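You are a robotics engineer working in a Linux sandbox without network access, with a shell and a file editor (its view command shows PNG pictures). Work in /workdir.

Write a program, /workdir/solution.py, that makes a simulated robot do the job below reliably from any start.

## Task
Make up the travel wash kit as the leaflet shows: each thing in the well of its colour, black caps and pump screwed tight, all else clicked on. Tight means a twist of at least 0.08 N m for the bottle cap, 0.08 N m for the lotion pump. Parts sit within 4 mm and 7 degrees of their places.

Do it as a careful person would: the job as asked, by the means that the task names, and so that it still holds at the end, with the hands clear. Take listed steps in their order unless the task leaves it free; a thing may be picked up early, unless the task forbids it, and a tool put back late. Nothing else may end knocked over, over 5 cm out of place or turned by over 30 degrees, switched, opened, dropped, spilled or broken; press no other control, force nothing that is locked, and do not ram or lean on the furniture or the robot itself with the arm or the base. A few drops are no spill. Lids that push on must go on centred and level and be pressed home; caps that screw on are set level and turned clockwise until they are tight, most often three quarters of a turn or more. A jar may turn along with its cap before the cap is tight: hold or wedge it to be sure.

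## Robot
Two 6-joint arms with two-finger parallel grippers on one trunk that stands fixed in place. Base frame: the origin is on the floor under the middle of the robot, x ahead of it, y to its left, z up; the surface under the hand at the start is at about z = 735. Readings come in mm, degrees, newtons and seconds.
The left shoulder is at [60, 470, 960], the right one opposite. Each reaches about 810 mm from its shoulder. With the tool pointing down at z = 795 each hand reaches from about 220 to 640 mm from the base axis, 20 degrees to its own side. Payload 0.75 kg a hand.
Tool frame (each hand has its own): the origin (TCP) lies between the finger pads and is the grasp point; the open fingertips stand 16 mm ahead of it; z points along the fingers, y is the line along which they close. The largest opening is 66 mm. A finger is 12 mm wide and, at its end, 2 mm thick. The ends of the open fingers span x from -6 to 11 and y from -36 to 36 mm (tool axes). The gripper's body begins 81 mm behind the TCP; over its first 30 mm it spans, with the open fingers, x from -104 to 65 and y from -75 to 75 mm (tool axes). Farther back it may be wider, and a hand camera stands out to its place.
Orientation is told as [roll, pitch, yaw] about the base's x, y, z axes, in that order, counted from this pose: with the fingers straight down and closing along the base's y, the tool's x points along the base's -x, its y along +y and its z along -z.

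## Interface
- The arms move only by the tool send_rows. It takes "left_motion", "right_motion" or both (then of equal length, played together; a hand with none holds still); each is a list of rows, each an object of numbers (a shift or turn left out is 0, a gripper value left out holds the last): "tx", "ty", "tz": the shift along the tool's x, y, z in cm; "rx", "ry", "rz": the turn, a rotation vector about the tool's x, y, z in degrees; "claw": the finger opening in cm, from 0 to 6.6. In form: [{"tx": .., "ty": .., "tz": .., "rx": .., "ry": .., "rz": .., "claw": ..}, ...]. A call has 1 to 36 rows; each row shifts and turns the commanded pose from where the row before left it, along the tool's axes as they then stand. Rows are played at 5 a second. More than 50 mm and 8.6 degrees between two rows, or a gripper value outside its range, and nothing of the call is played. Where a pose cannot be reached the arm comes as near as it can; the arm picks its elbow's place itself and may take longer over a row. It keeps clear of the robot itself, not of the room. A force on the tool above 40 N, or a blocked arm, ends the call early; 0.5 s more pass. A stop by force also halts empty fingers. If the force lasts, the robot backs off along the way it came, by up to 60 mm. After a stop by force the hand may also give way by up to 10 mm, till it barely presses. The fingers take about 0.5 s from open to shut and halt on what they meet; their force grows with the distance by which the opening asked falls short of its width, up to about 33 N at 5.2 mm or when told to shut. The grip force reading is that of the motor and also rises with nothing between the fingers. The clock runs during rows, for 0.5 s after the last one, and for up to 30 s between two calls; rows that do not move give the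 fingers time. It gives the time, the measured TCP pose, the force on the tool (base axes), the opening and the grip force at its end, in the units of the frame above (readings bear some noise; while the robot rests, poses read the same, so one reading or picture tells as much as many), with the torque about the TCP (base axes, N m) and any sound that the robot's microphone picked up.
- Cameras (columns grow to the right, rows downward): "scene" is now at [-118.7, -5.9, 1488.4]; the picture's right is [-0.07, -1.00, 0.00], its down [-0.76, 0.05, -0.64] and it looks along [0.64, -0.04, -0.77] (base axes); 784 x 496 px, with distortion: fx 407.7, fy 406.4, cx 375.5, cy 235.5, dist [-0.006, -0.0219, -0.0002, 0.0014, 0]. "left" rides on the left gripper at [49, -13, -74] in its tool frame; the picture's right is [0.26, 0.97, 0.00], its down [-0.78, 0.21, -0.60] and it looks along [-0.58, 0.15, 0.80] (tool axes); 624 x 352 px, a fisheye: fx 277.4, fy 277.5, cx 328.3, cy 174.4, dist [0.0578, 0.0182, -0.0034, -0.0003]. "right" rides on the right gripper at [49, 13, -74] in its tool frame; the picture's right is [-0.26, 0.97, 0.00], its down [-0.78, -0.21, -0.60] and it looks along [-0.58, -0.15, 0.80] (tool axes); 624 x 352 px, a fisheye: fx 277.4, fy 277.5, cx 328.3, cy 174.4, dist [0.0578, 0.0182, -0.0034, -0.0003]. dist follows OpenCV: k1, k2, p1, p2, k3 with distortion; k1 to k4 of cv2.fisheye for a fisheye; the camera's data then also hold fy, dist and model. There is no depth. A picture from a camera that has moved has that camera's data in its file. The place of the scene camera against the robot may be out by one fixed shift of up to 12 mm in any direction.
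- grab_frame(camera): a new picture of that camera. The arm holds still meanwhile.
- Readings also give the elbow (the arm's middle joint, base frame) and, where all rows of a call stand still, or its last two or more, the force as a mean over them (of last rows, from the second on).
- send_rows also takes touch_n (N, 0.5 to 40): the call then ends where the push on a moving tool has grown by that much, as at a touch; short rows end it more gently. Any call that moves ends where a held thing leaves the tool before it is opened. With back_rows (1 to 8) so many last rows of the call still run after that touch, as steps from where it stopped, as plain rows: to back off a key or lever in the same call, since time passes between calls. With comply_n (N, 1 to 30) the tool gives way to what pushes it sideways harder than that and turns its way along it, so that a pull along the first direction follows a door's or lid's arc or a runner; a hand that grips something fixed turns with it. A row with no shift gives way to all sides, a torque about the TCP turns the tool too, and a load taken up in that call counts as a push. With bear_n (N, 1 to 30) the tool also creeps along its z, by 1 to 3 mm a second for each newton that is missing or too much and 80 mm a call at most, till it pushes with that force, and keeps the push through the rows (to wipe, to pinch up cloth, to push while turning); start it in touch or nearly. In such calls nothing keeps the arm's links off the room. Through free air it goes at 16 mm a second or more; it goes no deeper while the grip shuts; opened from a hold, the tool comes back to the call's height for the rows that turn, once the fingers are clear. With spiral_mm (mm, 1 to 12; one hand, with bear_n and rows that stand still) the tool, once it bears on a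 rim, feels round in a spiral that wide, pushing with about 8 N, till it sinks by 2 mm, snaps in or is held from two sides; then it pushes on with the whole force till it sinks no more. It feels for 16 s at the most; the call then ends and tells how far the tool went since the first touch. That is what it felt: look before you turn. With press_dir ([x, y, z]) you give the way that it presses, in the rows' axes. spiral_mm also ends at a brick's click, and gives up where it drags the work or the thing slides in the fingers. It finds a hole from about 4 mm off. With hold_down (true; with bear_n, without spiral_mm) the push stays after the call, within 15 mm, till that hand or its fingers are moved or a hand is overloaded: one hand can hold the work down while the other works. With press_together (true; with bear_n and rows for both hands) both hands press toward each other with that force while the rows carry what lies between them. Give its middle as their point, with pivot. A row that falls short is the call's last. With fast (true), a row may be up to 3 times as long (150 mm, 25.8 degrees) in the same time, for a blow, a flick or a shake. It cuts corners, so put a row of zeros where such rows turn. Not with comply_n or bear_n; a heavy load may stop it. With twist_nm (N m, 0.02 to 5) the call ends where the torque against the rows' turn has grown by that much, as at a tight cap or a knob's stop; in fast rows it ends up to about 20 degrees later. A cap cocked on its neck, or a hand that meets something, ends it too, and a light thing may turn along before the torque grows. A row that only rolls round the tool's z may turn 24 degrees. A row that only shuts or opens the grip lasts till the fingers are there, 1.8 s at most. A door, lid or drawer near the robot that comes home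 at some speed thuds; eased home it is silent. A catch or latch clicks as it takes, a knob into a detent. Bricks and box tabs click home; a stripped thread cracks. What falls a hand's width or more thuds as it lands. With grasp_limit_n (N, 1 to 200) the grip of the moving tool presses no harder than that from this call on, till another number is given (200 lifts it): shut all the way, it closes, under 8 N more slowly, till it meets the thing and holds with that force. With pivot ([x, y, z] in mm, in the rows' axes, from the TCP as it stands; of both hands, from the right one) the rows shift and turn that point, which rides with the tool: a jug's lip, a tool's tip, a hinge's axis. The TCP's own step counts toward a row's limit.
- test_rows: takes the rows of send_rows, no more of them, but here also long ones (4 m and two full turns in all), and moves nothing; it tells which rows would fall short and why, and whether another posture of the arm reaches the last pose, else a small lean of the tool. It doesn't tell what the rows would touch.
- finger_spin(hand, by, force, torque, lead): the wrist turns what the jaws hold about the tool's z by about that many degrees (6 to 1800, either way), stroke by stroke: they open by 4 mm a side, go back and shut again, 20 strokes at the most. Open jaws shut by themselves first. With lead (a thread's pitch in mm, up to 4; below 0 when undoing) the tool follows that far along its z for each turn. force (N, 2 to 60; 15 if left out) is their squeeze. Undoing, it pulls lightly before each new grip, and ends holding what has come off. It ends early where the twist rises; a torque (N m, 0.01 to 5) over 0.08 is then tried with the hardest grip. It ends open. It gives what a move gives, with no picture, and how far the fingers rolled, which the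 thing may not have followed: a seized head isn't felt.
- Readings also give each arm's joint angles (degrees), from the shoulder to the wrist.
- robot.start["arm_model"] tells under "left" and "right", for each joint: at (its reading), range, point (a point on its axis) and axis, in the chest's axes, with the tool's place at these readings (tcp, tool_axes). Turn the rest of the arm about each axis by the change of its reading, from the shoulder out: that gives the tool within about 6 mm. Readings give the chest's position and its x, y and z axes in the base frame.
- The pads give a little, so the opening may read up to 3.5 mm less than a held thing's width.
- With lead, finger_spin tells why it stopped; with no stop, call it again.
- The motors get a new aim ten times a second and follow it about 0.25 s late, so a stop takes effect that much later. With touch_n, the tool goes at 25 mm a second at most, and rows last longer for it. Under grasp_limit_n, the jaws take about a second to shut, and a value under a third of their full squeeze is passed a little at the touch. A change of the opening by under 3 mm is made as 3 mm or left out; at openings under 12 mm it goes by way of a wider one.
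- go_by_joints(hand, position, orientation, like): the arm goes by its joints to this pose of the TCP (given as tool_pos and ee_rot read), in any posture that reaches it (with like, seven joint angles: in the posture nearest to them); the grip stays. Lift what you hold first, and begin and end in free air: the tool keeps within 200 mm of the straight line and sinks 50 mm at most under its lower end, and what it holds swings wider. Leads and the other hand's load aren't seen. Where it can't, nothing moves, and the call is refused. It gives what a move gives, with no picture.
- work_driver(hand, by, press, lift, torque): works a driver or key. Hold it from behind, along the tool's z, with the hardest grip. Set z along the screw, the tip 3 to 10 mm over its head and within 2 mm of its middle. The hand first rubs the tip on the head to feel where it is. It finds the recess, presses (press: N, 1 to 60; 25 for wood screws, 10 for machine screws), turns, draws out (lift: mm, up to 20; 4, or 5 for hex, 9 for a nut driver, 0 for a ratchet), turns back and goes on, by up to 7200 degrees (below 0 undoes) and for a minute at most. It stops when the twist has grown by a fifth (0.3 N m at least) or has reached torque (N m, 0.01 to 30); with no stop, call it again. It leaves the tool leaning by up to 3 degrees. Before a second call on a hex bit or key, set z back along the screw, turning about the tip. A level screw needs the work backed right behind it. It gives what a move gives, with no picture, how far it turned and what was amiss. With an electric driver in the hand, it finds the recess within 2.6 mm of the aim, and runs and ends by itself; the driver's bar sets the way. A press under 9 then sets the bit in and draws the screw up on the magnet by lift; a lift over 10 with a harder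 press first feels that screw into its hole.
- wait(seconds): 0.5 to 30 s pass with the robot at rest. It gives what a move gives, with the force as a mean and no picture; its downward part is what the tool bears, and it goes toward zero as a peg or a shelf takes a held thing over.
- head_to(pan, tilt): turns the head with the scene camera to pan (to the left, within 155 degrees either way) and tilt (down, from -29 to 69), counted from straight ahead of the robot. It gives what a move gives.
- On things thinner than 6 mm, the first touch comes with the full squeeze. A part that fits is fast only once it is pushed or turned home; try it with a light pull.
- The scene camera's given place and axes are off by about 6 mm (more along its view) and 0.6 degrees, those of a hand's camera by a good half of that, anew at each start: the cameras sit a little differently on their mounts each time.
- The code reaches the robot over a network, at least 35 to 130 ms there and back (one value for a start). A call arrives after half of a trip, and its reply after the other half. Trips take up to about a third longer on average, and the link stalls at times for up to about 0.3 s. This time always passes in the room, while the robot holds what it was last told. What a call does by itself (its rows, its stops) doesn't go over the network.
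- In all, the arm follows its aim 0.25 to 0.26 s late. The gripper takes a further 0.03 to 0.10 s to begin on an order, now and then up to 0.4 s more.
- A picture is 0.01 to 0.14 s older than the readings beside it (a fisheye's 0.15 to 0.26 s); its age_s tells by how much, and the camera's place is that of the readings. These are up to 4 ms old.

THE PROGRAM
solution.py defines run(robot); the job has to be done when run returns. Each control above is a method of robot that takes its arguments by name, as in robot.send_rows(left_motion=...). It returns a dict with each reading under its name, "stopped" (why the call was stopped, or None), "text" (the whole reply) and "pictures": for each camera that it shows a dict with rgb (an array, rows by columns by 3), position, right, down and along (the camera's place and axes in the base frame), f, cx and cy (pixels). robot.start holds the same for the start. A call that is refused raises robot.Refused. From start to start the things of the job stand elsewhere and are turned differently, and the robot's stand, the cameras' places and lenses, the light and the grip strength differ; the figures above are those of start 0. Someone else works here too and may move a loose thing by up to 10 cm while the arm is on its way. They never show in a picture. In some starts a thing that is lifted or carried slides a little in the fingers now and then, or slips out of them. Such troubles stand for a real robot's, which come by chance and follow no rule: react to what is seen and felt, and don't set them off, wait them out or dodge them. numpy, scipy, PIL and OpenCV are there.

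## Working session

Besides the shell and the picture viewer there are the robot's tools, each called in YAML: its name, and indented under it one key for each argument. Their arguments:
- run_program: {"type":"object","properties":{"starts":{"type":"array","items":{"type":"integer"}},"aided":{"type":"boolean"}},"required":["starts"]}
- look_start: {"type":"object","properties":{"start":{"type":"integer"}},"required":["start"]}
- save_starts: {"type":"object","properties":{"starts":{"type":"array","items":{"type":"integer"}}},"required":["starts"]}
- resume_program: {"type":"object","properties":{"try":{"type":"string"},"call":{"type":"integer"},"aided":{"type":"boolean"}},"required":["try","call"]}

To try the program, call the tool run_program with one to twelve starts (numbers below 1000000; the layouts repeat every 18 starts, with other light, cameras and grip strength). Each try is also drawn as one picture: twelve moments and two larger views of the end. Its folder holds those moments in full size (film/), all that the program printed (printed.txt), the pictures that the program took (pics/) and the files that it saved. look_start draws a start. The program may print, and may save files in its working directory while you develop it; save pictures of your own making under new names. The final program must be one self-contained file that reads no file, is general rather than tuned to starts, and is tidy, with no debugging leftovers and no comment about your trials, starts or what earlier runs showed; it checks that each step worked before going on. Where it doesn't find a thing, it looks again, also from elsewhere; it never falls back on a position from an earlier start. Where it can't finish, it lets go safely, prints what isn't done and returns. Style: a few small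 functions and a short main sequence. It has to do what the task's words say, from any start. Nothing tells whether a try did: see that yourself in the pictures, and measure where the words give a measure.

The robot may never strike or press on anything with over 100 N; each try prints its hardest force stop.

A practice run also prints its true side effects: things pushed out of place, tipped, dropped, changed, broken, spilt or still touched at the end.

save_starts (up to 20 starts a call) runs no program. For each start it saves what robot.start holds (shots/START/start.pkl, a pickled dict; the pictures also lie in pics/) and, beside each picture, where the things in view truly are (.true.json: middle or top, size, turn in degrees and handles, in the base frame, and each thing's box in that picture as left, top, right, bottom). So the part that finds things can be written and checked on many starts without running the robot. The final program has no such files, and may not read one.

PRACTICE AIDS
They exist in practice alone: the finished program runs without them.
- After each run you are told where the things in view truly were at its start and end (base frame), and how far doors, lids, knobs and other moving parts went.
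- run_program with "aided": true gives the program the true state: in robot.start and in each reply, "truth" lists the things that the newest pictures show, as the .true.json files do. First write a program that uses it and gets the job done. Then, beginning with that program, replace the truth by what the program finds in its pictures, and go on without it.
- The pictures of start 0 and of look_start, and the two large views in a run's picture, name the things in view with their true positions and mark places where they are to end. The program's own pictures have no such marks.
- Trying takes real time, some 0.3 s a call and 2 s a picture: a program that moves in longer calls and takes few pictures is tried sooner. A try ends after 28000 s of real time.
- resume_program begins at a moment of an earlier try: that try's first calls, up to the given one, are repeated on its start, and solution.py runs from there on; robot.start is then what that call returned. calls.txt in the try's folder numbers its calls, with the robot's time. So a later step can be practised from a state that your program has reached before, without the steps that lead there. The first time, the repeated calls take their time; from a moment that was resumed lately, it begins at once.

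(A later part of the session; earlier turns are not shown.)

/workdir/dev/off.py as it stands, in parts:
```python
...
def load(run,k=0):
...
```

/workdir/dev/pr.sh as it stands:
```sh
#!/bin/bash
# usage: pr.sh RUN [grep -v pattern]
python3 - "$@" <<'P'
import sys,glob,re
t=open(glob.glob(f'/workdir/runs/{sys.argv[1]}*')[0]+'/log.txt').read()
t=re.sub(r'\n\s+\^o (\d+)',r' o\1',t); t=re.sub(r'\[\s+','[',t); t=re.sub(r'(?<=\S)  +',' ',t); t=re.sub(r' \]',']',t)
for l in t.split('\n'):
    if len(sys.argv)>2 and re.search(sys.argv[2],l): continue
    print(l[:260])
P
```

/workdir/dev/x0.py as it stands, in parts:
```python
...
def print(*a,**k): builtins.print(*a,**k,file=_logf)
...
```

```bash
cd /workdir && cat src/h_room.py src/i_calib.py src/j_plan.py src/k_bench.py
```

```text
# ---------------------------------------------------------------- room for the hand

def lattice(xs, ys, zs, step):
    lines = [np.linspace(a, b, int(abs(b - a) / step) + 2) for a, b in (xs, ys, zs)]
    return np.array([p for p in itertools.product(*lines) if any(v in (ends[0], ends[-1]) for v, ends in zip(p, lines))])


FINGER_SKIN = np.unique(np.vstack(
    [lattice(np.array([-2, 10]) + s * np.array([-17, 10]), (5 * s, 2 + 22 * s), (17 - 52 * s,) * 2, 9) for s in np.linspace(0, 1, 8)]
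    + [lattice((-25, 25), (5, 34), (-44, -75), 13)]), axis=0)
BODY_SKIN = np.vstack([lattice((-30, 30), (-78, 78), (-77, -111), 13), lattice((30, 69), (-34, 34), (-64, -111), 11),
                       lattice((-108, -35), (-34, 34), (-77, -150), 15), lattice((-44, 44), (-50, 50), (-125, -235), 25)])
PARKED = {"left": np.array([25, -30, 125, 0, 85, 0.0]), "right": np.array([-10, -30, 125, 0, 85, 0.0])}
FURNITURE = [Thing("table", box(2000, 2000, 0, TABLE_Z), T=pose()), Thing("trunk", box(165, 900, 700, 840), T=pose())]
SMALL_ROLL, ANY_ROLL = (-55, -25, 0, 25, 55), range(-150, 151, 25)
UNSEEN = Thing("what may be on the table", box(2000, 2000, 0, TABLE_Z + 95), T=pose())


def clusters(points, depth):
    if not depth:
        return points[None]
    points, half = points[np.argsort(points[:, np.ptp(points, axis=0).argmax()])], (len(points) + 1) // 2
    return np.vstack([clusters(points[:half], depth - 1), clusters(points[-half:], depth - 1)])


@functools.cache
def hand_skin(width):
    """Clusters of points on the fingertips, and on the rest of the hand."""
    points = np.vstack([finger_points(FINGER_SKIN, width, 1), finger_points(FINGER_SKIN, width, -1), BODY_SKIN])
    return clusters(points[points[:, 2] > 0], 1), clusters(points[points[:, 2] <= 0], 6)


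def hand_room(tools, width, obstacles, limit=25.0):
    """How near the hand comes to the obstacles at each of its poses; the fingertips may come closer from above."""
    tips, rest = hand_skin(round(width))
    return np.minimum(clearances(shifted(tools, 6 * Z), tips, obstacles, limit), clearances(tools, rest, obstacles, limit))


def joint_path(side, corners):
    """Joint angles for each row along straight lines between the corners."""
    fine = np.vstack([np.linspace(a, b, 12, endpoint=False) for a, b in zip(corners, corners[1:])] + [corners[-1]])
    poses = [forward(side, q) for q in fine]
    rows = [max(gap(A, B) / 38, np.linalg.norm(to_rotvec(A[:3, :3].T @ B[:3, :3])) / 6.2, abs(a - b).max() / 7) + 1e-6
            for A, B, a, b in zip(poses, poses[1:], fine, fine[1:])]
    along = np.r_[0, np.cumsum(rows)]
    return np.column_stack([np.interp(eased(along[-1]) * along[-1], along, column) for column in fine.T])


def travel(arm, goal, obstacles, load=np.array([FINGERTIP]), width=None):
    """Goes to the joint angles goal, drawing up and back as far as needed; load is what it holds, in the tool's frame."""
    def room(path):
        tools = np.array([forward(arm.side, q) for q in path])
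        return np.minimum(hand_room(tools, max(arm.width, width or 0), obstacles, 26.0), clearances(tools, load[None], obstacles, 26.0))

    def drawn_back(q, share):
        return q + share * (HOME - q) * [0, 1, 1, 1, 1, 0]

    if not within_reach(goal):
        raise Trouble("out of reach")
    needed, options = room([arm.q, goal]).min() - 1, []
    for share in (0, 0.15, 0.3, 0.5, 0.75, 1):
        path = joint_path(arm.side, [arm.q, drawn_back(arm.q, share), drawn_back(goal, share), goal])
        bulge = np.minimum(np.arange(len(path)), np.arange(len(path))[::-1])
        options.append(((room(path) - np.minimum(needed + 4 * bulge, 25)).min(), path))
        if options[-1][0] > 0:
            break
    spare, path = max(options, key=lambda option: option[0])
    print("   travel", arm.side, "share", share, "spare", round(spare, 1), "needed", round(needed, 1), "rows", len(path))  #DBG
    arm.drift = np.zeros(3)
    if spare < -15 or arm.follow(path, width, rest=0):
        raise Trouble("no free way for the hand")
    arm.anchor()


def is_parked(arm):
    return abs(arm.q - PARKED[arm.side]).max() < 12


def park(arm, obstacles):
    if not is_parked(arm):
        travel(arm, PARKED[arm.side], obstacles, width=66)


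def viewpoints(arm, point, distance, obstacles, rolls=SMALL_ROLL):
    """Postures from which the hand's camera looks at the point, each with its line of sight."""
    R = np.array([hand_axes(heading(point - SHOULDER[arm.side]) + yaw, lean) @ turn(Z, roll) for yaw, lean, roll
                  in itertools.product((-30, -15, 0, 15, 30), (-15, 0, 15, 30), rolls)])
    sights = R @ unit(arm.nominal_mount[:3, 2] + 0.15 * Z)
    tools = np.array(list(map(pose, point - distance * sights - R @ arm.nominal_mount[:3, 3], R)))
    q = backward(arm.side, tools)
    good = within_reach(q) & (q[:, 4] > 20) & (hand_room(tools, 66, obstacles, 40.0) > 38)
    return list(zip(q[good], sights[good]))
# ---------------------------------------------------------------- learning the arms' errors

def caddy_viewpoints(arm, caddy, obstacles, n=6):
    """Postures, as unlike each other as can be, from which the hand's camera sees the caddy."""
    found = [q for distance in (220, 270) for q, _ in viewpoints(arm, caddy[:3, 3], distance, obstacles)]
    weights = np.array([2, 2, 1.5, 1, 1, 0.5])
    chosen = [min(found, key=lambda q: abs(q[3]) + abs(q[5]))]
    while len(chosen) < n:
        chosen.append(max(found, key=lambda q: min(np.linalg.norm((q - c) * weights) for c in chosen)))
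    return chosen[:1] + sorted(chosen[1:], key=lambda q: q[5])


def fingertip_sighting(arm, view):
    """Where the middle between the fingertips lies in the camera's frame."""
    view.clear = np.ones_like(view.clear)
    starts = [view.tool @ pose(step) for step in itertools.product((0, -5, 5), repeat=3)]
    T, share, _ = best_fit(fit([view], lambda eye: finger_edges(arm.width), view.tool, (4, 4, 4, 0.4, 0.4, 0.4),
                               (12, 8, 5, 3, 2), start=start) for start in starts)
    print("   fingers", arm.width, apply(inverse(view.T) @ T, FINGERTIP), round(share, 2))  #DBG
    return [apply(inverse(view.T) @ T, FINGERTIP)] if share > 0.9 else []


def solve_errors(arms, sightings, fingertips, caddy):
    """Sets the arms' errors so that all sightings agree, and returns the caddy's pose."""
    n = len(ERROR_SPREAD)

    def misfits(x):
        T, out = nudged(caddy, np.r_[x[-3:-1], 0, 0, 0, x[-1]]), [x[:-3], x[-3:] / 30]
        for k, arm in enumerate(arms):
            errors = x[k * n:k * n + n] * ERROR_SPREAD
            for read, seen in sightings[arm]:
                miss = inverse(T) @ arm.camera(read, errors) @ seen
                out += [miss[:3, 3] / 0.5, to_rotvec(miss[:3, :3]) / 0.15]
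            out += [(apply(arm.mount(errors), tip) - FINGERTIP) / 0.3 for tip in fingertips[arm]]
        return np.concatenate(out)

    x = least_squares(misfits, np.zeros(n * len(arms) + 3), loss="soft_l1", f_scale=3).x
    for k, arm in enumerate(arms):
        arm.errors = x[k * n:k * n + n] * ERROR_SPREAD
        print("   errors", arm.side, arm.errors, len(sightings[arm]))  #DBG
    print("   misfit", misfits(x)[2 * n + 3:].std(), abs(misfits(x)[2 * n + 3:]).max())  #DBG
    return nudged(caddy, np.r_[x[-3:-1], 0, 0, 0, x[-1]])


def calibrate(arms, caddy, obstacles):
    """Looks at the caddy from several sides with each hand; returns its true pose."""
    sightings, fingertips = {arm: [] for arm in arms}, {arm: [] for arm in arms}
    for arm in arms:
        for q, width in zip(caddy_viewpoints(arm, caddy, obstacles), (66, 40, 66, 52, 66, 66)):
            travel(arm, q, obstacles, width=width)
            arm.send([{}])
            view = arm.look()
            fingertips[arm] += fingertip_sighting(arm, copy.copy(view))
            T, share, _ = fit_caddy(view, search_caddy(view, caddy, 50, (-6, -3, 0, 3, 6), (0.92, 0.96, 1, 1.04, 1.08)))
            print("   caddy", round(share, 2))  #DBG
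            if share > 0.8:
                sightings[arm].append((view.read, inverse(view.T) @ T))
                arm.grey = caddy_grey(view, T)
        park(arm, obstacles)
        if len(sightings[arm]) < 3:
            raise Trouble(f"the {arm.side} hand's camera does not find the caddy")
    return solve_errors(arms, sightings, fingertips, caddy)
# ---------------------------------------------------------------- choosing grips

@dataclass(eq=False)
class Grip:
    arm: Arm
    hand: np.ndarray  # the tool's pose in the thing's frame
    width: float
    opening: float
    on_flats: bool
    cost: float


def all_grips(bench, thing, spare=False):
    """The usual grips on the thing, and with spare the less good ones too."""
    leans, grips = range(-138, 139, 6) if thing.lies else range(0, 73, 6), []
    for arm, k, play in itertools.product(bench.arms, range(len(thing.holds) if spare else 1), (15, 8)[:1 + spare]):
        width, lowest = thing.holds[k]
        faces = range(0, 360, 12) if thing.shape is HEAD else range(0, 180, 10 if k else 90) if thing.square else (0,)
        for R in itertools.starmap(hand_axes, itertools.product(faces, leans)):
            hand = pose((lowest + 4.9 * abs(R[2, 0]) + 5.3 * abs(R[2, 2])) * Z - R @ FINGERTIP, R)
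            grips.append(Grip(arm, hand, width, width + play, thing.square and not k, 3 * (k > 0) + 1.5 * (play < 15)))
    return grips


def posture_cost(q):
    """How awkward the arm is at these joint angles; inf if it can't work there."""
    _, _, elbow, roll, bend, spin = np.moveaxis(q, -1, 0)
    cost = (np.maximum(58 - elbow, 0) / 14) ** 2 + (np.maximum(26 - abs(bend), 0) / 8) ** 2 + (roll / 90) ** 2 + (spin / 140) ** 2
    return np.where(within_reach(q) & (abs(bend) > 11), cost, np.inf)


def tool_costs(arm, tools, rise, width, obstacles):
    """What it costs to come to each of the tool poses along the fingers and to leave it upward; inf where that can't be."""
    series = np.stack([tools, shifted(tools, rise * Z), backed(tools, 25), backed(tools, 55)])
    cost = posture_cost(backward(arm.side, series, backward(arm.side, tools))).max(0)
    cost += (np.degrees(np.arccos(np.clip(-tools[..., 2, 2], -1, 1))) / 45) ** 2
    room = np.where(cost < 14, 25.0, -9)
    for poses in series:
        room[room > -1] = np.minimum(room[room > -1], hand_room(poses[room > -1], width, obstacles))
    return np.where(room > -1, cost + 14 * np.exp(-room / 5), np.inf)


def grip_costs(thing, grips, T, rise, obstacles):
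    """For each grip that works at the thing's pose T: its cost, and the best of the poses that are alike to T."""
    alike, found = np.array([spun(T, angle) for angle in thing.alike]), {}
    for (arm, opening), some in itertools.groupby(grips, lambda grip: (grip.arm, grip.opening)):
        some = list(some)
        costs = tool_costs(arm, alike @ np.array([grip.hand for grip in some])[:, None], rise, opening, obstacles)
        found |= {grip: (cost.min(), alike[cost.argmin()]) for grip, cost in zip(some, costs) if cost.min() < np.inf}
    return found


def cheapest(takes, puts):
    """The grip that suits both ends best: cost, grip, the thing's pose to take it by, its pose when put."""
    options = [(takes[g][0] + puts[g][0] + g.cost, g, takes[g][1], puts[g][1]) for g in takes if g in puts]
    return min(options, key=lambda option: option[0], default=(np.inf, None, None, None))


def free_spots(scene, obstacles, n=7):
    """Places on the bare table, some way apart, with the most room round them."""
    bare = sample(scene.likeness["bare"], scene.pixels(TABLE + TABLE_Z * Z)) > 0.5
    room = np.min([CELL * cv2.distanceTransform(bare.astype(np.uint8), cv2.DIST_L2, 5) + 10,
                   *(thing.distance(TABLE + (TABLE_Z + 8) * Z) for thing in obstacles if thing not in FURNITURE)], axis=0)
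    worth, spots = (np.minimum(room, 70) - 0.05 * np.linalg.norm(TABLE - [370, 0, 0], axis=2)) * (room > 38), []
    while len(spots) < n and worth.max() > 0:
        spots.append(TABLE[np.unravel_index(worth.argmax(), worth.shape)])
        worth[np.linalg.norm(TABLE - spots[-1], axis=2) < 80] = 0
    return spots


def carries(bench, thing, spare):
    """The best first carry, first straight to the seat and then by way of each stop on the table."""
    obstacles, grips = bench.obstacles(thing), all_grips(bench, thing, spare)
    takes = grip_costs(thing, grips, thing.T, 50, obstacles)
    puts = grip_costs(thing, grips, bench.seat(thing), bench.entry(thing) + 30, obstacles)
    yield *cheapest(takes, puts), True
    if takes and puts and thing.shape is not HEAD:
        best = {g for costs in (takes, puts) for g in sorted(costs, key=lambda g: costs[g][0] + g.cost)[:60]}
        lying = thing.lies and not thing.square
        ways = resting_poses(thing, True)[::2] if lying else [spun(pose(TABLE_Z * Z), yaw) for yaw in range(0, 180 if thing.square else 1, 20)]
        for spot, way in itertools.product(free_spots(bench.scene, obstacles), ways):
            rests = grip_costs(thing, [g for g in grips if g in best], shifted(way, spot), 50, obstacles)
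            first, second = cheapest(takes, rests), cheapest(rests, puts)
            yield first[0] + second[0] + 2, *first[1:], False


def plan_carry(bench, thing):
    """The next carry toward the thing's seat: the grip, where the thing goes, and whether that is the seat."""
    best = (np.inf,)
    for spare in (False, True):
        for option in carries(bench, thing, spare):
            best = min(best, option, key=lambda o: o[0])
            if option[-1] and best[0] < 7 + 2 * thing.lies:
                break
        if best[0] < 11:
            break
    if best[0] == np.inf:
        raise Trouble("no grip reaches both it and its place")
    print("  plan", thing.name, round(best[0], 1), best[1].arm.side, round(180 - tilt(best[1].hand)), "w", best[1].width, best[1].opening, round(heading(best[2][:3, 0])), round(heading(best[3][:3, 0])), best[3][:3, 3], best[4])  #DBG
    _, grip, thing.T, goal, final = best
    return grip, goal, final


def plan_grip(bench, thing):
    """The grip that holds the thing best where it is."""
    costs = grip_costs(thing, all_grips(bench, thing, True), thing.T, 0, bench.obstacles(thing))
    if not costs:
        raise Trouble("no grip reaches it")
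    _, grip, thing.T, _ = cheapest(costs, costs)
    return grip


def plan_strokes(bench, thing):
    """The grip that suits turning the thing best, the spin at which a stroke begins and how far it goes."""
    spins, best = np.arange(-180, 300, 6), (0, None, 0, 0)
    for grip in all_grips(bench, thing):
        tools = np.array([spun(pose(thing.T[:3, 3]), spin) for spin in spins]) @ grip.hand
        costs = tool_costs(grip.arm, tools, 0, grip.opening, bench.obstacles(thing))
        costs[1:][abs(np.diff(backward(grip.arm.side, tools), axis=0)).max(1) > 20] = np.inf
        for steps in range(4, 17):
            windows = np.lib.stride_tricks.sliding_window_view(costs, steps + 1)
            worth = steps / (8 + windows.mean(1) + windows.max(1))
            best = max(best, (worth.max(), grip, spins[worth.argmax() + steps], 6 * steps), key=lambda option: option[0])
    if not best[0]:
        raise Trouble("no hand has room to turn it")
    print("  strokes", best[1].arm.side, round(180 - tilt(best[1].hand)), best[2:])  #DBG
    return best[1:]
# ---------------------------------------------------------------- what is where

SURVEY_SPOTS = [(600, 330), (350, 330), (330, 80), (330, -80), (350, -330), (600, -330)]


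def levelled(caddy):
    return pose([*caddy[:2, 3], TABLE_Z + CADDY_HEIGHT], turn(Z, heading(caddy[:3, 0])))


def is_found(fitted):
    return fitted[1] > 0.5 and fitted[2] > 15


class Bench:
    def __init__(self, robot):
        self.robot = robot
        self.arms = [Arm(robot, side) for side in ("left", "right")]
        self.caddy, self.stand = Thing("caddy", box(*CADDY_HALF, -CADDY_HEIGHT, 0)), Thing("stand", STAND)
        self.things, self.strangers, self.fixtures = kit(), neighbours_things(), []
        self.scene = self.ours = self.theirs = self.hold = None

    def obstacles(self, *but):
        return [t for t in [*FURNITURE, self.caddy, self.stand, *self.fixtures, *self.strangers, *self.things]
                if t.T is not None and t not in but]

    def blockers(self, *but):
        return self.obstacles(*FURNITURE, *but)

    def clear_way(self, arm=None):
        """Parks all arms but this one."""
        for other in self.arms:
            if other is not arm:
                park(other, self.obstacles())

    def seat(self, thing):
        if not thing.base:
            return self.caddy.T @ pose([*WELLS[thing.colour][:2], thing.level])
        T = thing.base.T @ pose(thing.level * Z)
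        return spun(T, heading((inverse(T) @ self.caddy.T)[:3, 0]))

    def entry(self, thing):
        """How far above its seat the thing meets what is there."""
        seat = self.seat(thing)[:3, 3]
        tops = [apply(t.T, t.shape.high * Z) for t in self.things if t.placed]
        return max([self.caddy.T[2, 3]] + [top[2] for top in tops if np.linalg.norm(top[:2] - seat[:2]) < 15]) - seat[2] - thing.shape.low

    def scene_picture(self, grey=(1, 1, 1)):
        self.clear_way()
        return View(self.robot.grab_frame(camera="scene")["pictures"]["scene"], grey)

    def look_at(self, point, distance, sights, extra=(), rolls=SMALL_ROLL):
        """A picture of the point from the hand that can look at it most nearly along one of the lines of sight."""
        obstacles = self.obstacles() + list(extra)
        options = [(min(np.linalg.norm(sight - unit(wanted)) for wanted in sights) + 0.1 * is_parked(arm)
                    + 0.05 * posture_cost(q), arm, q)
                   for arm in self.arms for q, sight in viewpoints(arm, point, distance, obstacles, rolls)]
        if not options:
            return self.look_at(point, distance + 50, sights, extra, rolls) if distance < 450 else self.scene
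        _, arm, q = min(options, key=lambda option: option[0])
        self.clear_way(arm)
        travel(arm, q, obstacles, width=66)
        arm.send([{}])
        return arm.look()

    def find_caddy(self):
        """Turns the head until it has the caddy in sight; returns the picture and the caddy's pose in it."""
        for pan in (0, 20, -20):
            self.robot.head_to(pan=pan, tilt=48)
            view = self.scene_picture()
            guess = search_caddy(view, levelled(spun(pose(480 * X), -90)), 260, range(-20, 21, 4), (1,))
            seen, share, _ = fit_caddy(view, guess, (8, 8, 8, 0.6, 0.6, 3), (4, 3, 2, 2))
            print("   scene caddy", seen[:3, 3], round(share, 2))  #DBG
            if share > 0.6:
                return view, seen
        raise Trouble("the caddy is not in sight")

    def set_up(self):
        """Finds the caddy and what is fixed round it, and brings the cameras and both arms into one frame."""
        self.scene, seen = self.find_caddy()
        self.scene.grey = caddy_grey(self.scene, seen)
        self.caddy.T = levelled(seen)
        self.scene.T = self.caddy.T @ inverse(seen) @ self.scene.T
        own, other = search_leaflets(self.scene, self.caddy.T)
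        self.fixtures = [own, other, Thing("wall", box(100, 2000, 0, 2000), T=pose([own.T[0, 3] + 295, 0, 0]))]
        step = calibrate(self.arms, self.caddy.T, self.obstacles() + [UNSEEN]) @ inverse(self.caddy.T)
        for item in [self.scene, self.caddy, *self.fixtures]:
            item.T = step @ item.T
        on_table, aside = TABLE[..., 0] > own.T[0, 3] - 335, other.T[1, 3] - TABLE[..., 1]
        self.ours, self.theirs = on_table & (aside > 170), on_table & (aside < 350)
        self.search(self.things + self.strangers, self.hand_views([UNSEEN]))

    def hand_views(self, extra=()):
        return [self.look_at(np.array([x, y, TABLE_Z]), 300, [0.6 * X - Z], extra) for x, y in SURVEY_SPOTS]

    def search(self, things, views):
        """Looks for the things in the scene and these views, those that are least easy to mistake first."""
        views = [self.scene, *views]
        things = sorted(things, key=lambda t: ([t.shape is late for late in (HEAD, NOZZLE, PUMP, TUBE)],
                                               t in self.strangers, t.colour in ("white", "black"), -t.shape.radius))
        for thing in 2 * things:
            if thing.T is None:
                known = self.blockers(self.fixtures[-1], *[self.stand] * (thing.shape is HEAD))
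                thing.T = search(thing, views, known, self.theirs if thing in self.strangers else self.ours, thing.shape in (PUMP, TUBE))
                print("   search", thing.name, *[f"{f[0]:.2f}@{f[1][0, 3]:.0f},{f[1][1, 3]:.0f}" for f in search.found[:2]], "NONE" * (thing.T is None))  #DBG
                if thing.shape is HEAD and thing.T is not None:
                    self.stand.T = thing.T @ inverse(HEAD_IN_STAND)

    def survey(self, closely=False):
        """Follows the caddy and finds the loose things that are no longer where they were, if need be with the hands' cameras."""
        view = self.scene_picture(self.scene.grey)
        view.T, self.scene = self.scene.T, view
        self.see_caddy(view, (0, -4, 4), (4, 3, 2, 2))
        loose = [t for t in self.things if not t.placed]
        for thing in loose:
            if thing.T is not None and thing.shape is not HEAD and has_gone(thing, view, self.blockers(thing)):
                thing.T = None
        if not closely:
            self.search([t for t in loose if t.T is None], [])
        if missing := [t for t in loose if t.T is None]:
            self.search(missing, self.hand_views([UNSEEN]))

    def move_caddy(self, step, views=()):
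        for item in [self.caddy, *views] + [t for t in self.things if t.placed]:
            item.T = step @ item.T

    def see_caddy(self, view, yaws=(0,), reaches=(10, 6, 4, 3, 2), earlier=()):
        """Brings the caddy, with all that is in it and earlier views of it, to where the picture shows it."""
        T, share, count = best_fit(fit_caddy(view, spun(levelled(self.caddy.T), yaw), (3, 3, 0.3, 0.1, 0.1, 1), reaches,
                                             self.blockers(self.caddy)) for yaw in yaws)
        print("      caddy", T[:3, 3] - self.caddy.T[:3, 3], to_rotvec((T @ inverse(self.caddy.T))[:3, :3]), round(share, 2), count)  #DBG
        if share > 0.7 and count > 30:
            self.move_caddy(T @ inverse(self.caddy.T), earlier)

    def see(self, thing, views, prior, spread, frame=None, starts=()):
        """Brings the thing to where the pictures show it; spread is along and about the axes of frame."""
        fitted = best_fit(fit_thing(thing, views, prior, spread, (8, 6, 4, 3, 2), prior if frame is None else frame,
                                    blockers=self.blockers(thing), start=start) for start in (thing.T, *starts))
        report(views[-1], thing, prior, fitted)  #DBG
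        if is_found(fitted):
            thing.T = fitted[0]
        return is_found(fitted)

    def own_seat(self, thing):
        """The seat, turned as the thing is."""
        return spun(self.seat(thing), heading((inverse(self.seat(thing)) @ thing.T)[:3, 0]))

    def see_stack(self, thing, views):
        """Brings a thing that is in the caddy, and those under and on it, to where the pictures show them."""
        if thing.base:
            self.see_stack(thing.base, views)
        before, lean = thing.T, 0.7 if thing.square else 1.2
        spread = (0.3, 0.3, 0.2, 0.7, 0.7, 3 * (thing.shape is HEAD)) if thing.base else (0.6, 0.6, 0.2, lean, lean, thing.square)
        self.see(thing, views, self.own_seat(thing), spread)
        for other in self.things:
            if other.placed and other.rests_on(thing):
                other.T = thing.T @ inverse(before) @ other.T
```

```bash
cd /workdir && cat dev/sec.sh dev/x0.py dev/x11.py; bash dev/sm.sh 025 | cut -c1-220 | head -120
```

```text
#!/bin/bash
# usage: sec.sh RUN nth-section(1..) maxlines [drop regex]
bash /workdir/dev/pr.sh $1 "search|TRUTH$|${4:-travel}" | awk -v n=$2 '/=====/{k++} k==n' | sed 's/ t [0-9.]* p \[[^]]*\]//; s/drift \(\[[^]]*\]\).*/d \1/; s/^ *//; s/glide miss/g/; s/\(\.[0-9]\)[0-9]\([] ]\)/\1\2/g; s/stopped in row.*//' | cut -c1-150 | head -$3
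import pickle, time
np.set_printoptions(precision=2, suppress=True, linewidth=220)
LOG=[]
import builtins
_logf=open('log.txt','a',buffering=1)
def print(*a,**k): builtins.print(*a,**k,file=_logf)
def show(arm,tag,target=None):
    r=arm.reply; s=arm.side; T=arm.tool
    aimq=backward(s,arm.aim,arm.read)
    txt=[l for l in r['text'].split('\n') if any(w in l.lower() for w in ('sound','click','heard','felt','went','stop','thud','crack'))]
    print(tag,'t',r['time'],'p',T[:3,3],*(('err',T[:3,3]-target[:3,3],to_rotvec(T[:3,:3]@target[:3,:3].T)) if target is not None else ()),'F',np.array(r.get(s+'_mean force',r[s+'_contact_force'])),'M',np.array(r[s+'_moment']),'w',arm.width,r[s+'_grip_force'],r['stopped'] or '')
    LOG.append((tag,dict(side=s,read=arm.read.copy(),q=arm.q,aim=arm.aim.copy(),aimq=aimq,target=target,way=arm.way.copy(),r={k:v for k,v in r.items() if k not in('truth','pictures')})))
def dump(): pickle.dump(SENT,open('sent.pkl','wb')); pickle.dump(LOG,open('log.pkl','wb')); pickle.dump((VIEWS,DRAWN),open('views.pkl','wb'))
NPIC=[0]
def draw(view,thing,T):
    E=placed(T,thing.outline(apply(inverse(T),view.eye))); im=cv2.resize(np.clip((view.rgb[...,::-1]/255)**.75*255,0,255).astype(np.uint8),None,fx=2,fy=2,interpolation=cv2.INTER_CUBIC)
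    uv=view.pixels(E[:,0])*2+.5
    for u in uv: cv2.circle(im,(int(u[0]*16),int(u[1]*16)),10,(255,0,0),-1,cv2.LINE_AA,4)
    c=np.clip(uv.mean(0),[250,220],[998,484]).astype(int) if len(uv) else np.array([624,352])
    im=im[c[1]-220:c[1]+220,c[0]-250:c[0]+250][::-1,::-1].copy(); cv2.putText(im,f'{NPIC[0]} {thing.name}',(4,16),0,.55,(0,255,255),1)
    cv2.imwrite(f'o{NPIC[0]:03d}.jpg',im); DRAWN.append((len(VIEWS)-1,thing.name,T)); print('        ^o',NPIC[0]); NPIC[0]+=1
DRAWN=[]
class Counted:
    def __init__(s,robot,n=0): s.robot=robot; s.start=robot.start; s.Refused=robot.Refused; s.n=n; s.truth=None
    def __getattr__(s,k):
        f=getattr(s.robot,k)
        def g(**kw):
            s.n+=1; r=f(**kw); s.truth=r.get('truth',s.truth)
            if k!='grab_frame':
                for l in r['text'].split('\n'):
                    if not any(l.startswith(w) for w in ('left_','right_','time','chest','head pan','Truly','truly')) and l.strip() and 'joints allow' not in l and 'stops so far' not in l.lower(): print('      TEXT',s.n,l[:260])
            return r
        return g
def report(view,thing,prior,fitted):
    T,share,count=fitted
    print("      see",thing.name,(T-prior)[:3,3],to_rotvec(T[:3,:3]@prior[:3,:3].T),round(share,2),count); draw(view,thing,T)
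VIEWS=[]
_look=Arm.look
def look(self):
    v=_look(self); w=copy.copy(v); w.rgb=cv2.imencode('.jpg',np.clip(v.rgb+.5,0,255).astype(np.uint8),[1,97,cv2.IMWRITE_JPEG_SAMPLING_FACTOR,cv2.IMWRITE_JPEG_SAMPLING_FACTOR_444])[1]; w.clear=cv2.imencode('.png',v.clear.astype(np.uint8))[1]; w.n=NPIC[0]; w.__dict__.pop('likeness',0); w.side=self.side; VIEWS.append(w.__dict__); return v
Arm.look=look
def snap(a,tag=''):
    v=a.look(); im=cv2.resize(np.clip((v.rgb[...,::-1]/255)**.75*255,0,255).astype(np.uint8),None,fx=2,fy=2,interpolation=cv2.INTER_CUBIC)
    c=np.clip(v.pixels(apply(a.tool,FINGERTIP))*2,[250,220],[998,484]).astype(int)
    im=im[c[1]-220:c[1]+220,c[0]-250:c[0]+250][::-1,::-1].copy(); cv2.putText(im,f'{NPIC[0]} {tag}',(4,16),0,.55,(0,255,255),1)
    cv2.imwrite(f'o{NPIC[0]:03d}.jpg',im); print('      #o',NPIC[0],tag); NPIC[0]+=1; return v

SENT=[]
_send=Arm.send
def send(self,rows,**o):
    r=_send(self,rows,**o); SENT.append((self.side,'send',self.read.copy(),backward(self.side,self.aim,self.read),self.way.copy(),self.push.copy(),self.width,len(rows))); return r
Arm.send=send
_anchor=Arm.anchor
def anchor(self):
    _anchor(self); SENT.append((self.side,'anchor',self.read.copy(),backward(self.side,self.aim,self.read),self.way.copy(),self.push.copy(),self.width,0))
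Arm.anchor=anchor
def tr(b,*names):
    print('   TRUTH',*[f"{t['name'][:12]} {t['centre']} y{t['yaw']} t{t['tilt']};" for t in b.robot.truth if any(n in t['name'] for n in names) and t['centre'][2]>750]) if getattr(b.robot,'truth',None) else 0

_run=run; _assemble=assemble; _set_up=Bench.set_up; STATE=[]; BENCH=[]
def state(b,tag):
    STATE.append(dict(tag=tag,nviews=len(VIEWS),things=[(t.name,t.T,t.placed) for t in [b.caddy,b.stand]+b.fixtures+b.strangers+b.things],errors=[a.errors for a in b.arms],grey=[a.grey for a in b.arms],
        scene={k:(cv2.imencode('.png',v.astype(np.uint8))[1] if k in('rgb','clear') else v) for k,v in b.scene.__dict__.items() if k!='likeness'},truth=b.robot.truth))
def now(b): return max(a.reply['time'] for a in b.arms)
def assemble(b,th):
    print('=====',th.name,'t',now(b),'call',b.robot.n,'real',round(time.time()-T0)); state(b,th.name); ok=_assemble(b,th); return ok
def set_up(b):
    BENCH.append(b); _set_up(b); state(b,'set up')
Bench.set_up=set_up
T0=time.time()
def guarded(f,robot):
    import traceback
    try: f(Counted(robot))
    except Exception: print(traceback.format_exc()); builtins.print('EXCEPTION')
    finally:
        if BENCH: print('END t',now(BENCH[0]),'real',round(time.time()-T0))
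        dump(); pickle.dump(dict(states=STATE,start=robot.start),open('state.pkl','wb'))
def run(robot): guarded(_run,robot)
ATTEMPTS=3; RETRY_SHIFTS=RETRY_SHIFTS[:6]
def whole(robot):
    b=Bench(robot); b.set_up()
    for t in b.things:
        if t.base and not t.base.placed: continue
        try: assemble(b,t)
        except robot.Refused as e: print('REFUSED',e); recover(b)
    b.clear_way(); state(b,'end')
def run(robot): guarded(whole,robot)
--- 025_start47 | mpoo bottle@144 L42 BLOCK(o7) BLOCK(o9) BLOCK(o11) BLOCK(o13) BLOCK(o15) BLOCK(o17) [it does not go into its seat] L42 z-1.6/t1.1 | oner bottle@362 L18>stage R30 BLOCK(o41) BLOCK(o43) BLOCK(o45) BLOCK(o
--- 025_start48 | mpoo bottle@149 L36 BLOCK(o7) z-1.5/t1.4 | oner bottle@255 L0>stage R42 BLOCK(o22) z-2.0/t1.8 | tion bottle@387 L0>stage R18 z-1.6/t1.4 | ttle nozzle@506 L24 snap p8 z1.1/t1.1 | ttle nozzle@570 L36 p11 
--- 025_start49 | mpoo bottle@138 L0>stage R24 z-0.7/t1.0 | oner bottle@280 R30 <stopped in row 6 (right hand): the held thing left the tool; the commanded > [no free way for the hand] [it is nowhere to be seen] [it is n
--- 025_start50 | mpoo bottle@149 L18 z-1.6/t1.7 | oner bottle@242 L36 BLOCK(o16) BLOCK(o18) BLOCK(o20) z-1.2/t1.1 | tion bottle@368 L24>stage R0 z-0.8/t1.5 | ttle nozzle@487 L18 snap p8 z1.3/t1.2 | ttle nozzle@548 L36 p
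--- 025_start51 | mpoo bottle@139 L18>stage <heard: thud, thud> R54 [it is not where it was] [it is nowhere to be seen] [it is nowhere to be seen] | oner bottle@338 R48 BLOCK(o14) BLOCK(o16) BLOCK(o18) [out of reach] R48
--- 025_start52 | mpoo bottle@150 [it is not where it was] L24 BLOCK(o8) BLOCK(o10) BLOCK(o12) z-1.0/t0.9 | oner bottle@307 L0>stage R36 BLOCK(o28) BLOCK(o31) BLOCK(o33) BLOCK(o36) BLOCK(o38) BLOCK(o41) [it does not go i
```

```bash
cd /workdir && bash dev/sm.sh 025 | tr '|' '\n' | cut -c1-260 | grep -E -- '---|pump|cap'; bash dev/sec.sh 025_start49 6 170 'travel|caddy \[|glide|\^o'
```

```text
--- 025_start47 
 lotion pump@819 R72 BLOCK(o101) -20 -50 -78! <stopped in row 9 (right hand): the torque grew by the amount asked; the com> -105! z-0.5/t1.7 
 bottle cap@1097 L42 <stopped in row 11 (left hand): the torque grew by the amount asked; the com> 462! [the fingers did not close on it] 44 -20 -50 -79! <stopped in row 2 (left hand): the torque grew by the amount asked; the comm> -89! z0.5/t0.9 
 bottle cap@1392 R24 -20 -50 -79! -108! z-0.2/t0.5 
 pump cover@1651 R18 snap p5 z-0.7/t0.5 
--- 025_start48 
 lotion pump@841 R72 BLOCK(o86) BLOCK(o89) BLOCK(o92) BLOCK(o95) BLOCK(o98) BLOCK(o101) [it does not go into its seat] <stopped in row 4 (right hand): the force on the tool passed its limit at 46> R66 [it is not where it was] [no grip reaches both it and its p
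 bottle cap@1076 L24 [it is not where it was] [it is not where it was] [it is not where it was] 
 bottle cap@1145 L36 [it is not where it was] [it is not where it was] [it is not where it was] 
--- 025_start49 
 lotion pump@696 R66 BLOCK(o53) BLOCK(o56) BLOCK(o59) <stopped in row 12 (right hand): the torque grew by the amount asked; the co> 704! [the fingers did not close on it] <stopped in row 3 (right hand): the torque grew by the amount asked; the com> 694! [the f
 bottle cap@898 L48 <stopped in row 9 (right hand): the torque grew by the amount asked; the com> 330! [the fingers did not close on it] 43 -20 -50 <stopped in row 9 (right hand): the torque grew by the amount asked; the com> -78! [the fingers did not close on
 pump cover@1204 R6 snap p14 z6.1/t0.8 z4.8/t0.6 z4.8/t0.6 [it is not home] z6.2/t1.4 z4.7/t0.6 z4.7/t0.2 [it is not home] z5.4/t1.1 z4.8/t0.6 z4.8/t0.6 [it is not home] 
--- 025_start50 
 lotion pump@762 R66 BLOCK(o85) BLOCK(o88) [it is not where it was] -20 -50 -80 -110 -140 -169 -198 -226! -255! unseen unseen unseen [it is not home] R54 [it is not where it was] 
 bottle cap@1217 L24 -20 -50 -80 -109! -139! z0.5/t0.8 
 bottle cap@1534 R30 [it is not where it was] [it is not where it was] [it is not where it was] 
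--- 025_start51 
--- 025_start52 
 lotion pump@924 R72 BLOCK(o111) BLOCK(o114) BLOCK(o117) -20 -49 -78! <stopped in row 9 (right hand): the torque grew by the amount asked; the com> -106! z-0.2/t2.2 
 bottle cap@1231 L24 [it is not where it was] [it is not where it was] [it is not where it was] 
 bottle cap@1302 R30 BLOCK(o155) <stopped in row 5 (right hand): the torque grew by the amount asked; the com> 648! [the fingers did not close on it] 19 -20 -50 -80 -109 -139 -169 -199 <stopped in row 5 (right hand): the torque grew by the amount asked; the co
 pump cover@1762 R18 snap p8 z-0.6/t0.9 
===== bottle cap t 898.0 call 537 real 1225
plan bottle cap 4.7 left 48 w 28 43 -45 -68 [530.2 -57.0 807.] True
see bottle cap [2.5 -1.7 -2.1] [0.3 0.0 0.] 0.9 86 o75
see bottle cap [3.2 -1.7 -2.0] [0.2 -0.0 0.] 0.9 88 o76
see bottle cap [3.4 -1.7 -1.8] [0.3 -0.0 0.] 0.9 87 o77
gripped err [0.3 -0.4 0.2] [-0.1 -0.1 0.0] F [-3.1 2.6 5.7] M [-0.0 -0.0 0.0] w 27.1 33.4 
see bottle cap [-0.0 0.0 -0.1] [1.4 1.5 -0.0] 0.9 58 o78
see bottle cap [0.3 -0.6 0.3] [-2.0 -1.1 -0.] 0.9 59 o79
see shampoo bottle [0.0 0.6 -0.0] [-1.4 -0.0 -0.1] 0.7 27 o80
see bottle cap [0.3 -0.6 0.3] [-2.1 -1.0 -0.] 0.9 60 o81
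see shampoo bottle [0.0 0.5 -0.1] [-0.5 0.2 -0.8] 0.8 59 o82
down 12 err [0.1 -0.3 13.9] [0.6 0.3 -0.1] F [-6.9 5.8 3.9] M [0.1 0.1 -0.2] w 27.1 32.9 
down 7 err [0.5 -0.8 10.0] [0.4 0.3 -0.1] F [-7. 5.4 4.5] M [0.1 0.1 -0.2] w 27.1 33.3 
down 1 err [0.8 -1.1 7.2] [0.2 0.1 -0.2] F [-9.6 7.9 6.4] M [0.3 0.2 -0.2] w 27.1 32.8 
strokes right 30 (np.int64(90), 96)
see bottle cap [0.1 3.1 -1.4] [-0.0 0.2 0.] 0.8 74 o83
see bottle cap [-0.1 3.1 -0.6] [-0.2 0.1 -0.] 0.9 74 o84
see bottle cap [0.2 2.3 -0.5] [-0.1 0.4 0.] 0.8 77 o85
gripped err [0.8 0.1 0.5] [-0. -0.1 -0.1] F [-10.7 -7.1 1.7] M [-0.0 -0.0 -0.0] w 26.7 33.1 
stroke 95 err [2.1 -0.3 -0.9] [-0.5 -0.2 -0.] F [-10.4 -14.7 19.4] M [0.0 -0.0 0.1] w 26.7 33.4 
left 745 False
TRUTH wash kit cad [507.0, -123.0, 751.0] y-86.0 t0; shampoo bott [537.0, -53.0, 780.0] y94.0 t1; bottle cap [538.0, -53.0, 826.0] y47.0 t1;
see bottle cap [0. 1.1 -0.0] [0. 0. 0.] 0.7 60 o86
stroke 96 err [1.3 -1.5 -1.6] [-0.4 -0.5 -0.] F [-9.7 -13.2 18.9] M [0.2 0.0 0.1] w 26.1 33.2 
left 649 False
TRUTH wash kit cad [507.0, -122.0, 751.0] y-86.0 t0; shampoo bott [536.0, -53.0, 780.0] y94.0 t1; bottle cap [536.0, -53.0, 826.0] y-48.0 t1;
see bottle cap [-0.1 -0.0 -0.1] [0. 0. 0.] 0.8 75 o87
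stroke 95 err [2.4 -1.0 -0.9] [-0.5 -0.7 -0.] F [-10.6 -13.6 19.] M [0.1 -0.0 0.1] w 26.4 32.8 
left 554 False
TRUTH wash kit cad [507.0, -122.0, 751.0] y-86.0 t0; shampoo bott [537.0, -53.0, 780.0] y94.0 t1; bottle cap [537.0, -53.0, 825.0] y-143.0 t0;
see bottle cap [0.3 0.1 -0.0] [0. 0. 0.] 0.8 71 o88
stroke 96 err [2.1 -1.6 -1.2] [-0.3 -0.4 -0.] F [-9.7 -12.3 17.6] M [0.2 -0.0 0.1] w 26.7 32.6 
left 458 False
TRUTH wash kit cad [507.0, -122.0, 751.0] y-86.0 t0; shampoo bott [537.0, -53.0, 780.0] y94.0 t0; bottle cap [537.0, -53.0, 824.0] y122.0 t0;
see bottle cap [0.0 0.0 -0.0] [0. 0. 0.] 0.8 72 o89
stroke 96 err [2.2 -1.0 -1.0] [-0.4 -0.5 -0.] F [-10.9 -13.4 18.8] M [0.1 -0.0 0.1] w 27.1 32.9 
left 362 False
TRUTH wash kit cad [507.0, -122.0, 751.0] y-86.0 t0; shampoo bott [537.0, -53.0, 780.0] y94.0 t1; bottle cap [538.0, -53.0, 823.0] y27.0 t1;
see bottle cap [0.0 0.6 -0.0] [0. 0. 0.] 0.7 61 o90
TEXT 623 
stroke 32 err [0.2 -0.9 -1.1] [0.1 -0.0 0.] F [-6.7 -4.4 1.9] M [0.0 -0.1 -0.0] w 26.7 33.2 
left 330 True
TRUTH wash kit cad [507.0, -122.0, 751.0] y-86.0 t0; shampoo bott [537.0, -53.0, 782.0] y94.0 t0; bottle cap [537.0, -53.0, 825.0] y-4.0 t0;
see bottle cap [0.5 -0.4 -0.1] [0. 0. 0.] 0.8 78 o91
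bottle cap: the fingers did not close on it
strokes right 30 (np.int64(90), 96)
see bottle cap [-0.3 -0.8 -0.6] [-0.3 0.3 0.] 0.8 78 o92
see bottle cap [-0.1 -0. -0.1] [-0.5 0.0 0.] 0.8 80 o93
see bottle cap [-0.0 0.6 -0.1] [-0.1 0.3 0.] 0.9 74 o94
gripped err [1.4 1.2 -0.6] [-0.1 -0.2 -0.1] F [-4.0 -3.1 2.1] M [-0.1 0.2 0.1] w 27.1 33.1 
stroke 96 err [1.3 -0.8 -2.1] [-0.5 -0.2 -0.] F [-7.6 -8.4 18.7] M [0.1 0.0 0.1] w 26.7 32.7 
left 234 False
TRUTH wash kit cad [508.0, -122.0, 751.0] y-86.0 t0; shampoo bott [537.0, -53.0, 780.0] y93.0 t1; bottle cap [537.0, -53.0, 822.0] y-100.0 t0;
see bottle cap [0.0 0.6 -0.0] [0. 0. 0.] 0.7 67 o95
stroke 96 err [2.4 -1.4 -0.7] [-0.5 -0.4 -0.] F [-9.7 -12.5 18.5] M [0.1 0. 0.0] w 26.7 32.6 
left 139 False
TRUTH wash kit cad [508.0, -122.0, 751.0] y-86.0 t0; shampoo bott [538.0, -53.0, 780.0] y93.0 t0; bottle cap [538.0, -53.0, 821.0] y164.0 t0;
see bottle cap [0.1 0.3 -0.0] [0. 0. 0.] 0.8 71 o96
stroke 96 err [1.4 -1.3 -2.2] [-0.5 -0.2 -0.] F [-8.4 -11.7 17.1] M [0.2 -0.1 0.1] w 26.1 33.3 
left 43 False
TRUTH wash kit cad [508.0, -122.0, 751.0] y-86.0 t0; shampoo bott [538.0, -53.0, 780.0] y94.0 t0; bottle cap [538.0, -52.0, 821.0] y70.0 t0;
see bottle cap [0.1 -0.6 -0.1] [0. 0. 0.] 0.9 81 o97
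stroke 63 err [1.6 -0.3 -0.6] [0.0 -0.3 -0.] F [-9.7 -10.6 19.8] M [0.2 -0.0 0.0] w 26.4 32.9 
left -20 False
TRUTH wash kit cad [508.0, -122.0, 751.0] y-86.0 t0; shampoo bott [538.0, -53.0, 780.0] y92.0 t1; bottle cap [538.0, -52.0, 820.0] y8.0 t1;
see bottle cap [-0.1 0.0 -0.] [0. 0. 0.] 0.8 71 o98
stroke 30 err [-0.8 -1.1 -2.9] [-0.1 0.1 -0.] F [12. 6. 10.8] M [0. 0.2 0.1] w 26.4 33.3 
left -50 False
TRUTH wash kit cad [508.0, -122.0, 751.0] y-86.0 t0; shampoo bott [537.0, -53.0, 780.0] y92.0 t0; bottle cap [537.0, -53.0, 820.0] y-20.0 t0;
see bottle cap [-0.7 0.0 -0.0] [0. 0. 0.] 0.9 81 o99
TEXT 685 
stroke 28 err [-0.1 0.0 -0.9] [-0.4 -1.1 -0.] F [-1.3 -2. 3.6] M [-0.2 0.4 0.3] w 26.1 32.8 
left -78 True
TRUTH wash kit cad [508.0, -122.0, 752.0] y-86.0 t1; shampoo bott [537.0, -54.0, 782.0] y90.0 t1; bottle cap [536.0, -54.0, 822.0] y-41.0 t1;
see bottle cap [0.7 -1.1 -0.1] [0. 0. 0.] 0.9 83 o100
bottle cap: the fingers did not close on it
strokes right 30 (np.int64(90), 96)
see bottle cap [-0.0 1.0 -1.0] [0.1 0.1 0.] 0.8 60 o101
see bottle cap [-0.2 1.6 -1.3] [-0.1 0.2 0.] 0.9 64 o102
see bottle cap [-0.1 1.2 -0.8] [0.0 0.4 0.] 0.8 56 o103
gripped err [0.1 0.9 -0.2] [0.0 0.2 -0.4] F [-7.7 -6.2 2.5] M [-0.2 0.3 0.2] w 26.4 33.1 
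stroke 29 err [0.2 -0.0 -3.7] [-0.6 -0.7 0.] F [15.2 8.5 10.2] M [-0.0 0.3 0.6] w 26.1 33.1 
left -29 True
TRUTH wash kit cad [508.0, -122.0, 751.0] y-87.0 t0; shampoo bott [537.0, -54.0, 780.0] y90.0 t1; bottle cap [537.0, -54.0, 820.0] y-42.0 t1;
see bottle cap [-0.0 -0.9 -0.1] [0. 0. 0.] 0.8 77 o104
stroke 28 err [-0.4 -0.8 -2.8] [-0.6 -0.6 0.] F [15. 10.2 9.6] M [-0.0 0.3 0.6] w 26.1 32.9 
left -57 True
TRUTH wash kit cad [508.0, -122.0, 751.0] y-87.0 t0; shampoo bott [537.0, -54.0, 780.0] y90.0 t1; bottle cap [537.0, -54.0, 820.0] y-42.0 t1;
see shampoo bottle [-0.4 0.2 -0.0] [0.1 -0.2 -0.2] 0.7 37 o105
see bottle cap [0.2 -0.2 0.4] [-0.1 1.7 0.0] 0.9 84 o106
INSPECT bottle cap True [0.2 -0.2 0.4] 1.6
TRUTH bottle cap [538.0, -54.0, 820.0] y-41.0 t0;
```

```bash
cd /workdir && grep -n "TEXT 623" -A12 runs/025_start49/log.txt | cut -c1-300; sed -n 620,634p runs/025_start49/calls.txt | cut -c1-250; python3 - <<'E'
import pickle,numpy as np
S=pickle.load(open('runs/025_start49/sent.pkl','rb'))
w=[(i,s[0][0],s[1],round(s[6],1),s[7],s[5][2]) for i,s in enumerate(S)]
idx=[i for i,s in enumerate(S) if s[5][2]==-8]
print(idx)
for i in range(idx[14]-2,idx[14]+14): print(w[i])
E
```

```text
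578:      TEXT 623 stopped in row 9 (right hand): the torque grew by the amount asked; the commanded pose is now the measured one
579-   stroke 32 t 1055.4 p [530.42 -56.   837.32] err [ 0.21 -0.9  -1.14] [ 0.19 -0.02  0.  ] F [-6.7 -4.4  1.9] M [ 0.05 -0.15 -0.05] w 26.7 33.2 stopped in row 9 (right hand): the torque grew by the amount asked; the commanded pose is now the measured one
580-      left 330 True
581-   TRUTH wash kit cad [507.0, -122.0, 751.0] y-86.0 t0; shampoo bott [537.0, -53.0, 782.0] y94.0 t0; bottle cap [537.0, -53.0, 825.0] y-4.0 t0;
582-      see bottle cap [ 0.5  -0.42 -0.1 ] [0. 0. 0.] 0.88 78
583-        ^o 91
584-      glide miss [ 3.65  3.38 17.03] drift [2.68 2.42 6.  ] [ 1.  1. -1.  1. -1.  1.]
585-bottle cap: the fingers did not close on it
586-  strokes right 30 (np.int64(90), 96)
587-   travel right share 0 spare 1.0 needed 25.0 rows 3
588-      see bottle cap [-0.31 -0.82 -0.66] [-0.34  0.3   0.  ] 0.87 78
589-        ^o 92
590-      glide miss [ 0.08 -0.28 -0.96] drift [ 0.05 -0.2  -0.68] [ 1.  1. -1.  1. -1.  1.]
620 1049.5 s send_rows
621 1050.9 s send_rows
622 1051.8 s send_rows
623 1055.4 s send_rows
624 1056.2 s send_rows
625 1057.2 s send_rows
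626 1059.6 s send_rows
627 1059.7 s grab_frame
628 1061.0 s send_rows
629 1062.3 s send_rows
630 1063.5 s send_rows
631 1065.6 s send_rows
632 1068.3 s send_rows
633 1069.1 s go_by_joints
634 1069.2 s grab_frame
[303, 369, 370, 376, 377, 394, 395, 412, 413, 455, 456, 462, 463, 469, 470, 476, 477, 483, 484, 490, 491, 508, 509, 515, 516, 522, 523, 529, 530, 536, 537, 543, 544, 561, 562, 568, 569, 598, 811, 839, 878, 922]
(468, 'r', 'send', 26.4, 3, np.float64(0.0))
(469, 'r', 'send', 26.4, 2, np.float64(-8.0))
(470, 'r', 'send', 26.4, 23, np.float64(-8.0))
(471, 'r', 'send', 26.4, 1, np.float64(0.0))
(472, 'r', 'send', 43.6, 1, np.float64(0.0))
(473, 'r', 'send', 43.6, 18, np.float64(0.0))
(474, 'r', 'send', 43.6, 3, np.float64(0.0))
(475, 'r', 'send', 26.7, 3, np.float64(0.0))
(476, 'r', 'send', 26.7, 2, np.float64(-8.0))
(477, 'r', 'send', 26.7, 23, np.float64(-8.0))
(478, 'r', 'send', 26.7, 1, np.float64(0.0))
(479, 'r', 'send', 42.6, 1, np.float64(0.0))
(480, 'r', 'send', 42.6, 18, np.float64(0.0))
(481, 'r', 'send', 42.6, 3, np.float64(0.0))
(482, 'r', 'send', 27.1, 3, np.float64(0.0))
(483, 'r', 'send', 27.1, 2, np.float64(-8.0))
```

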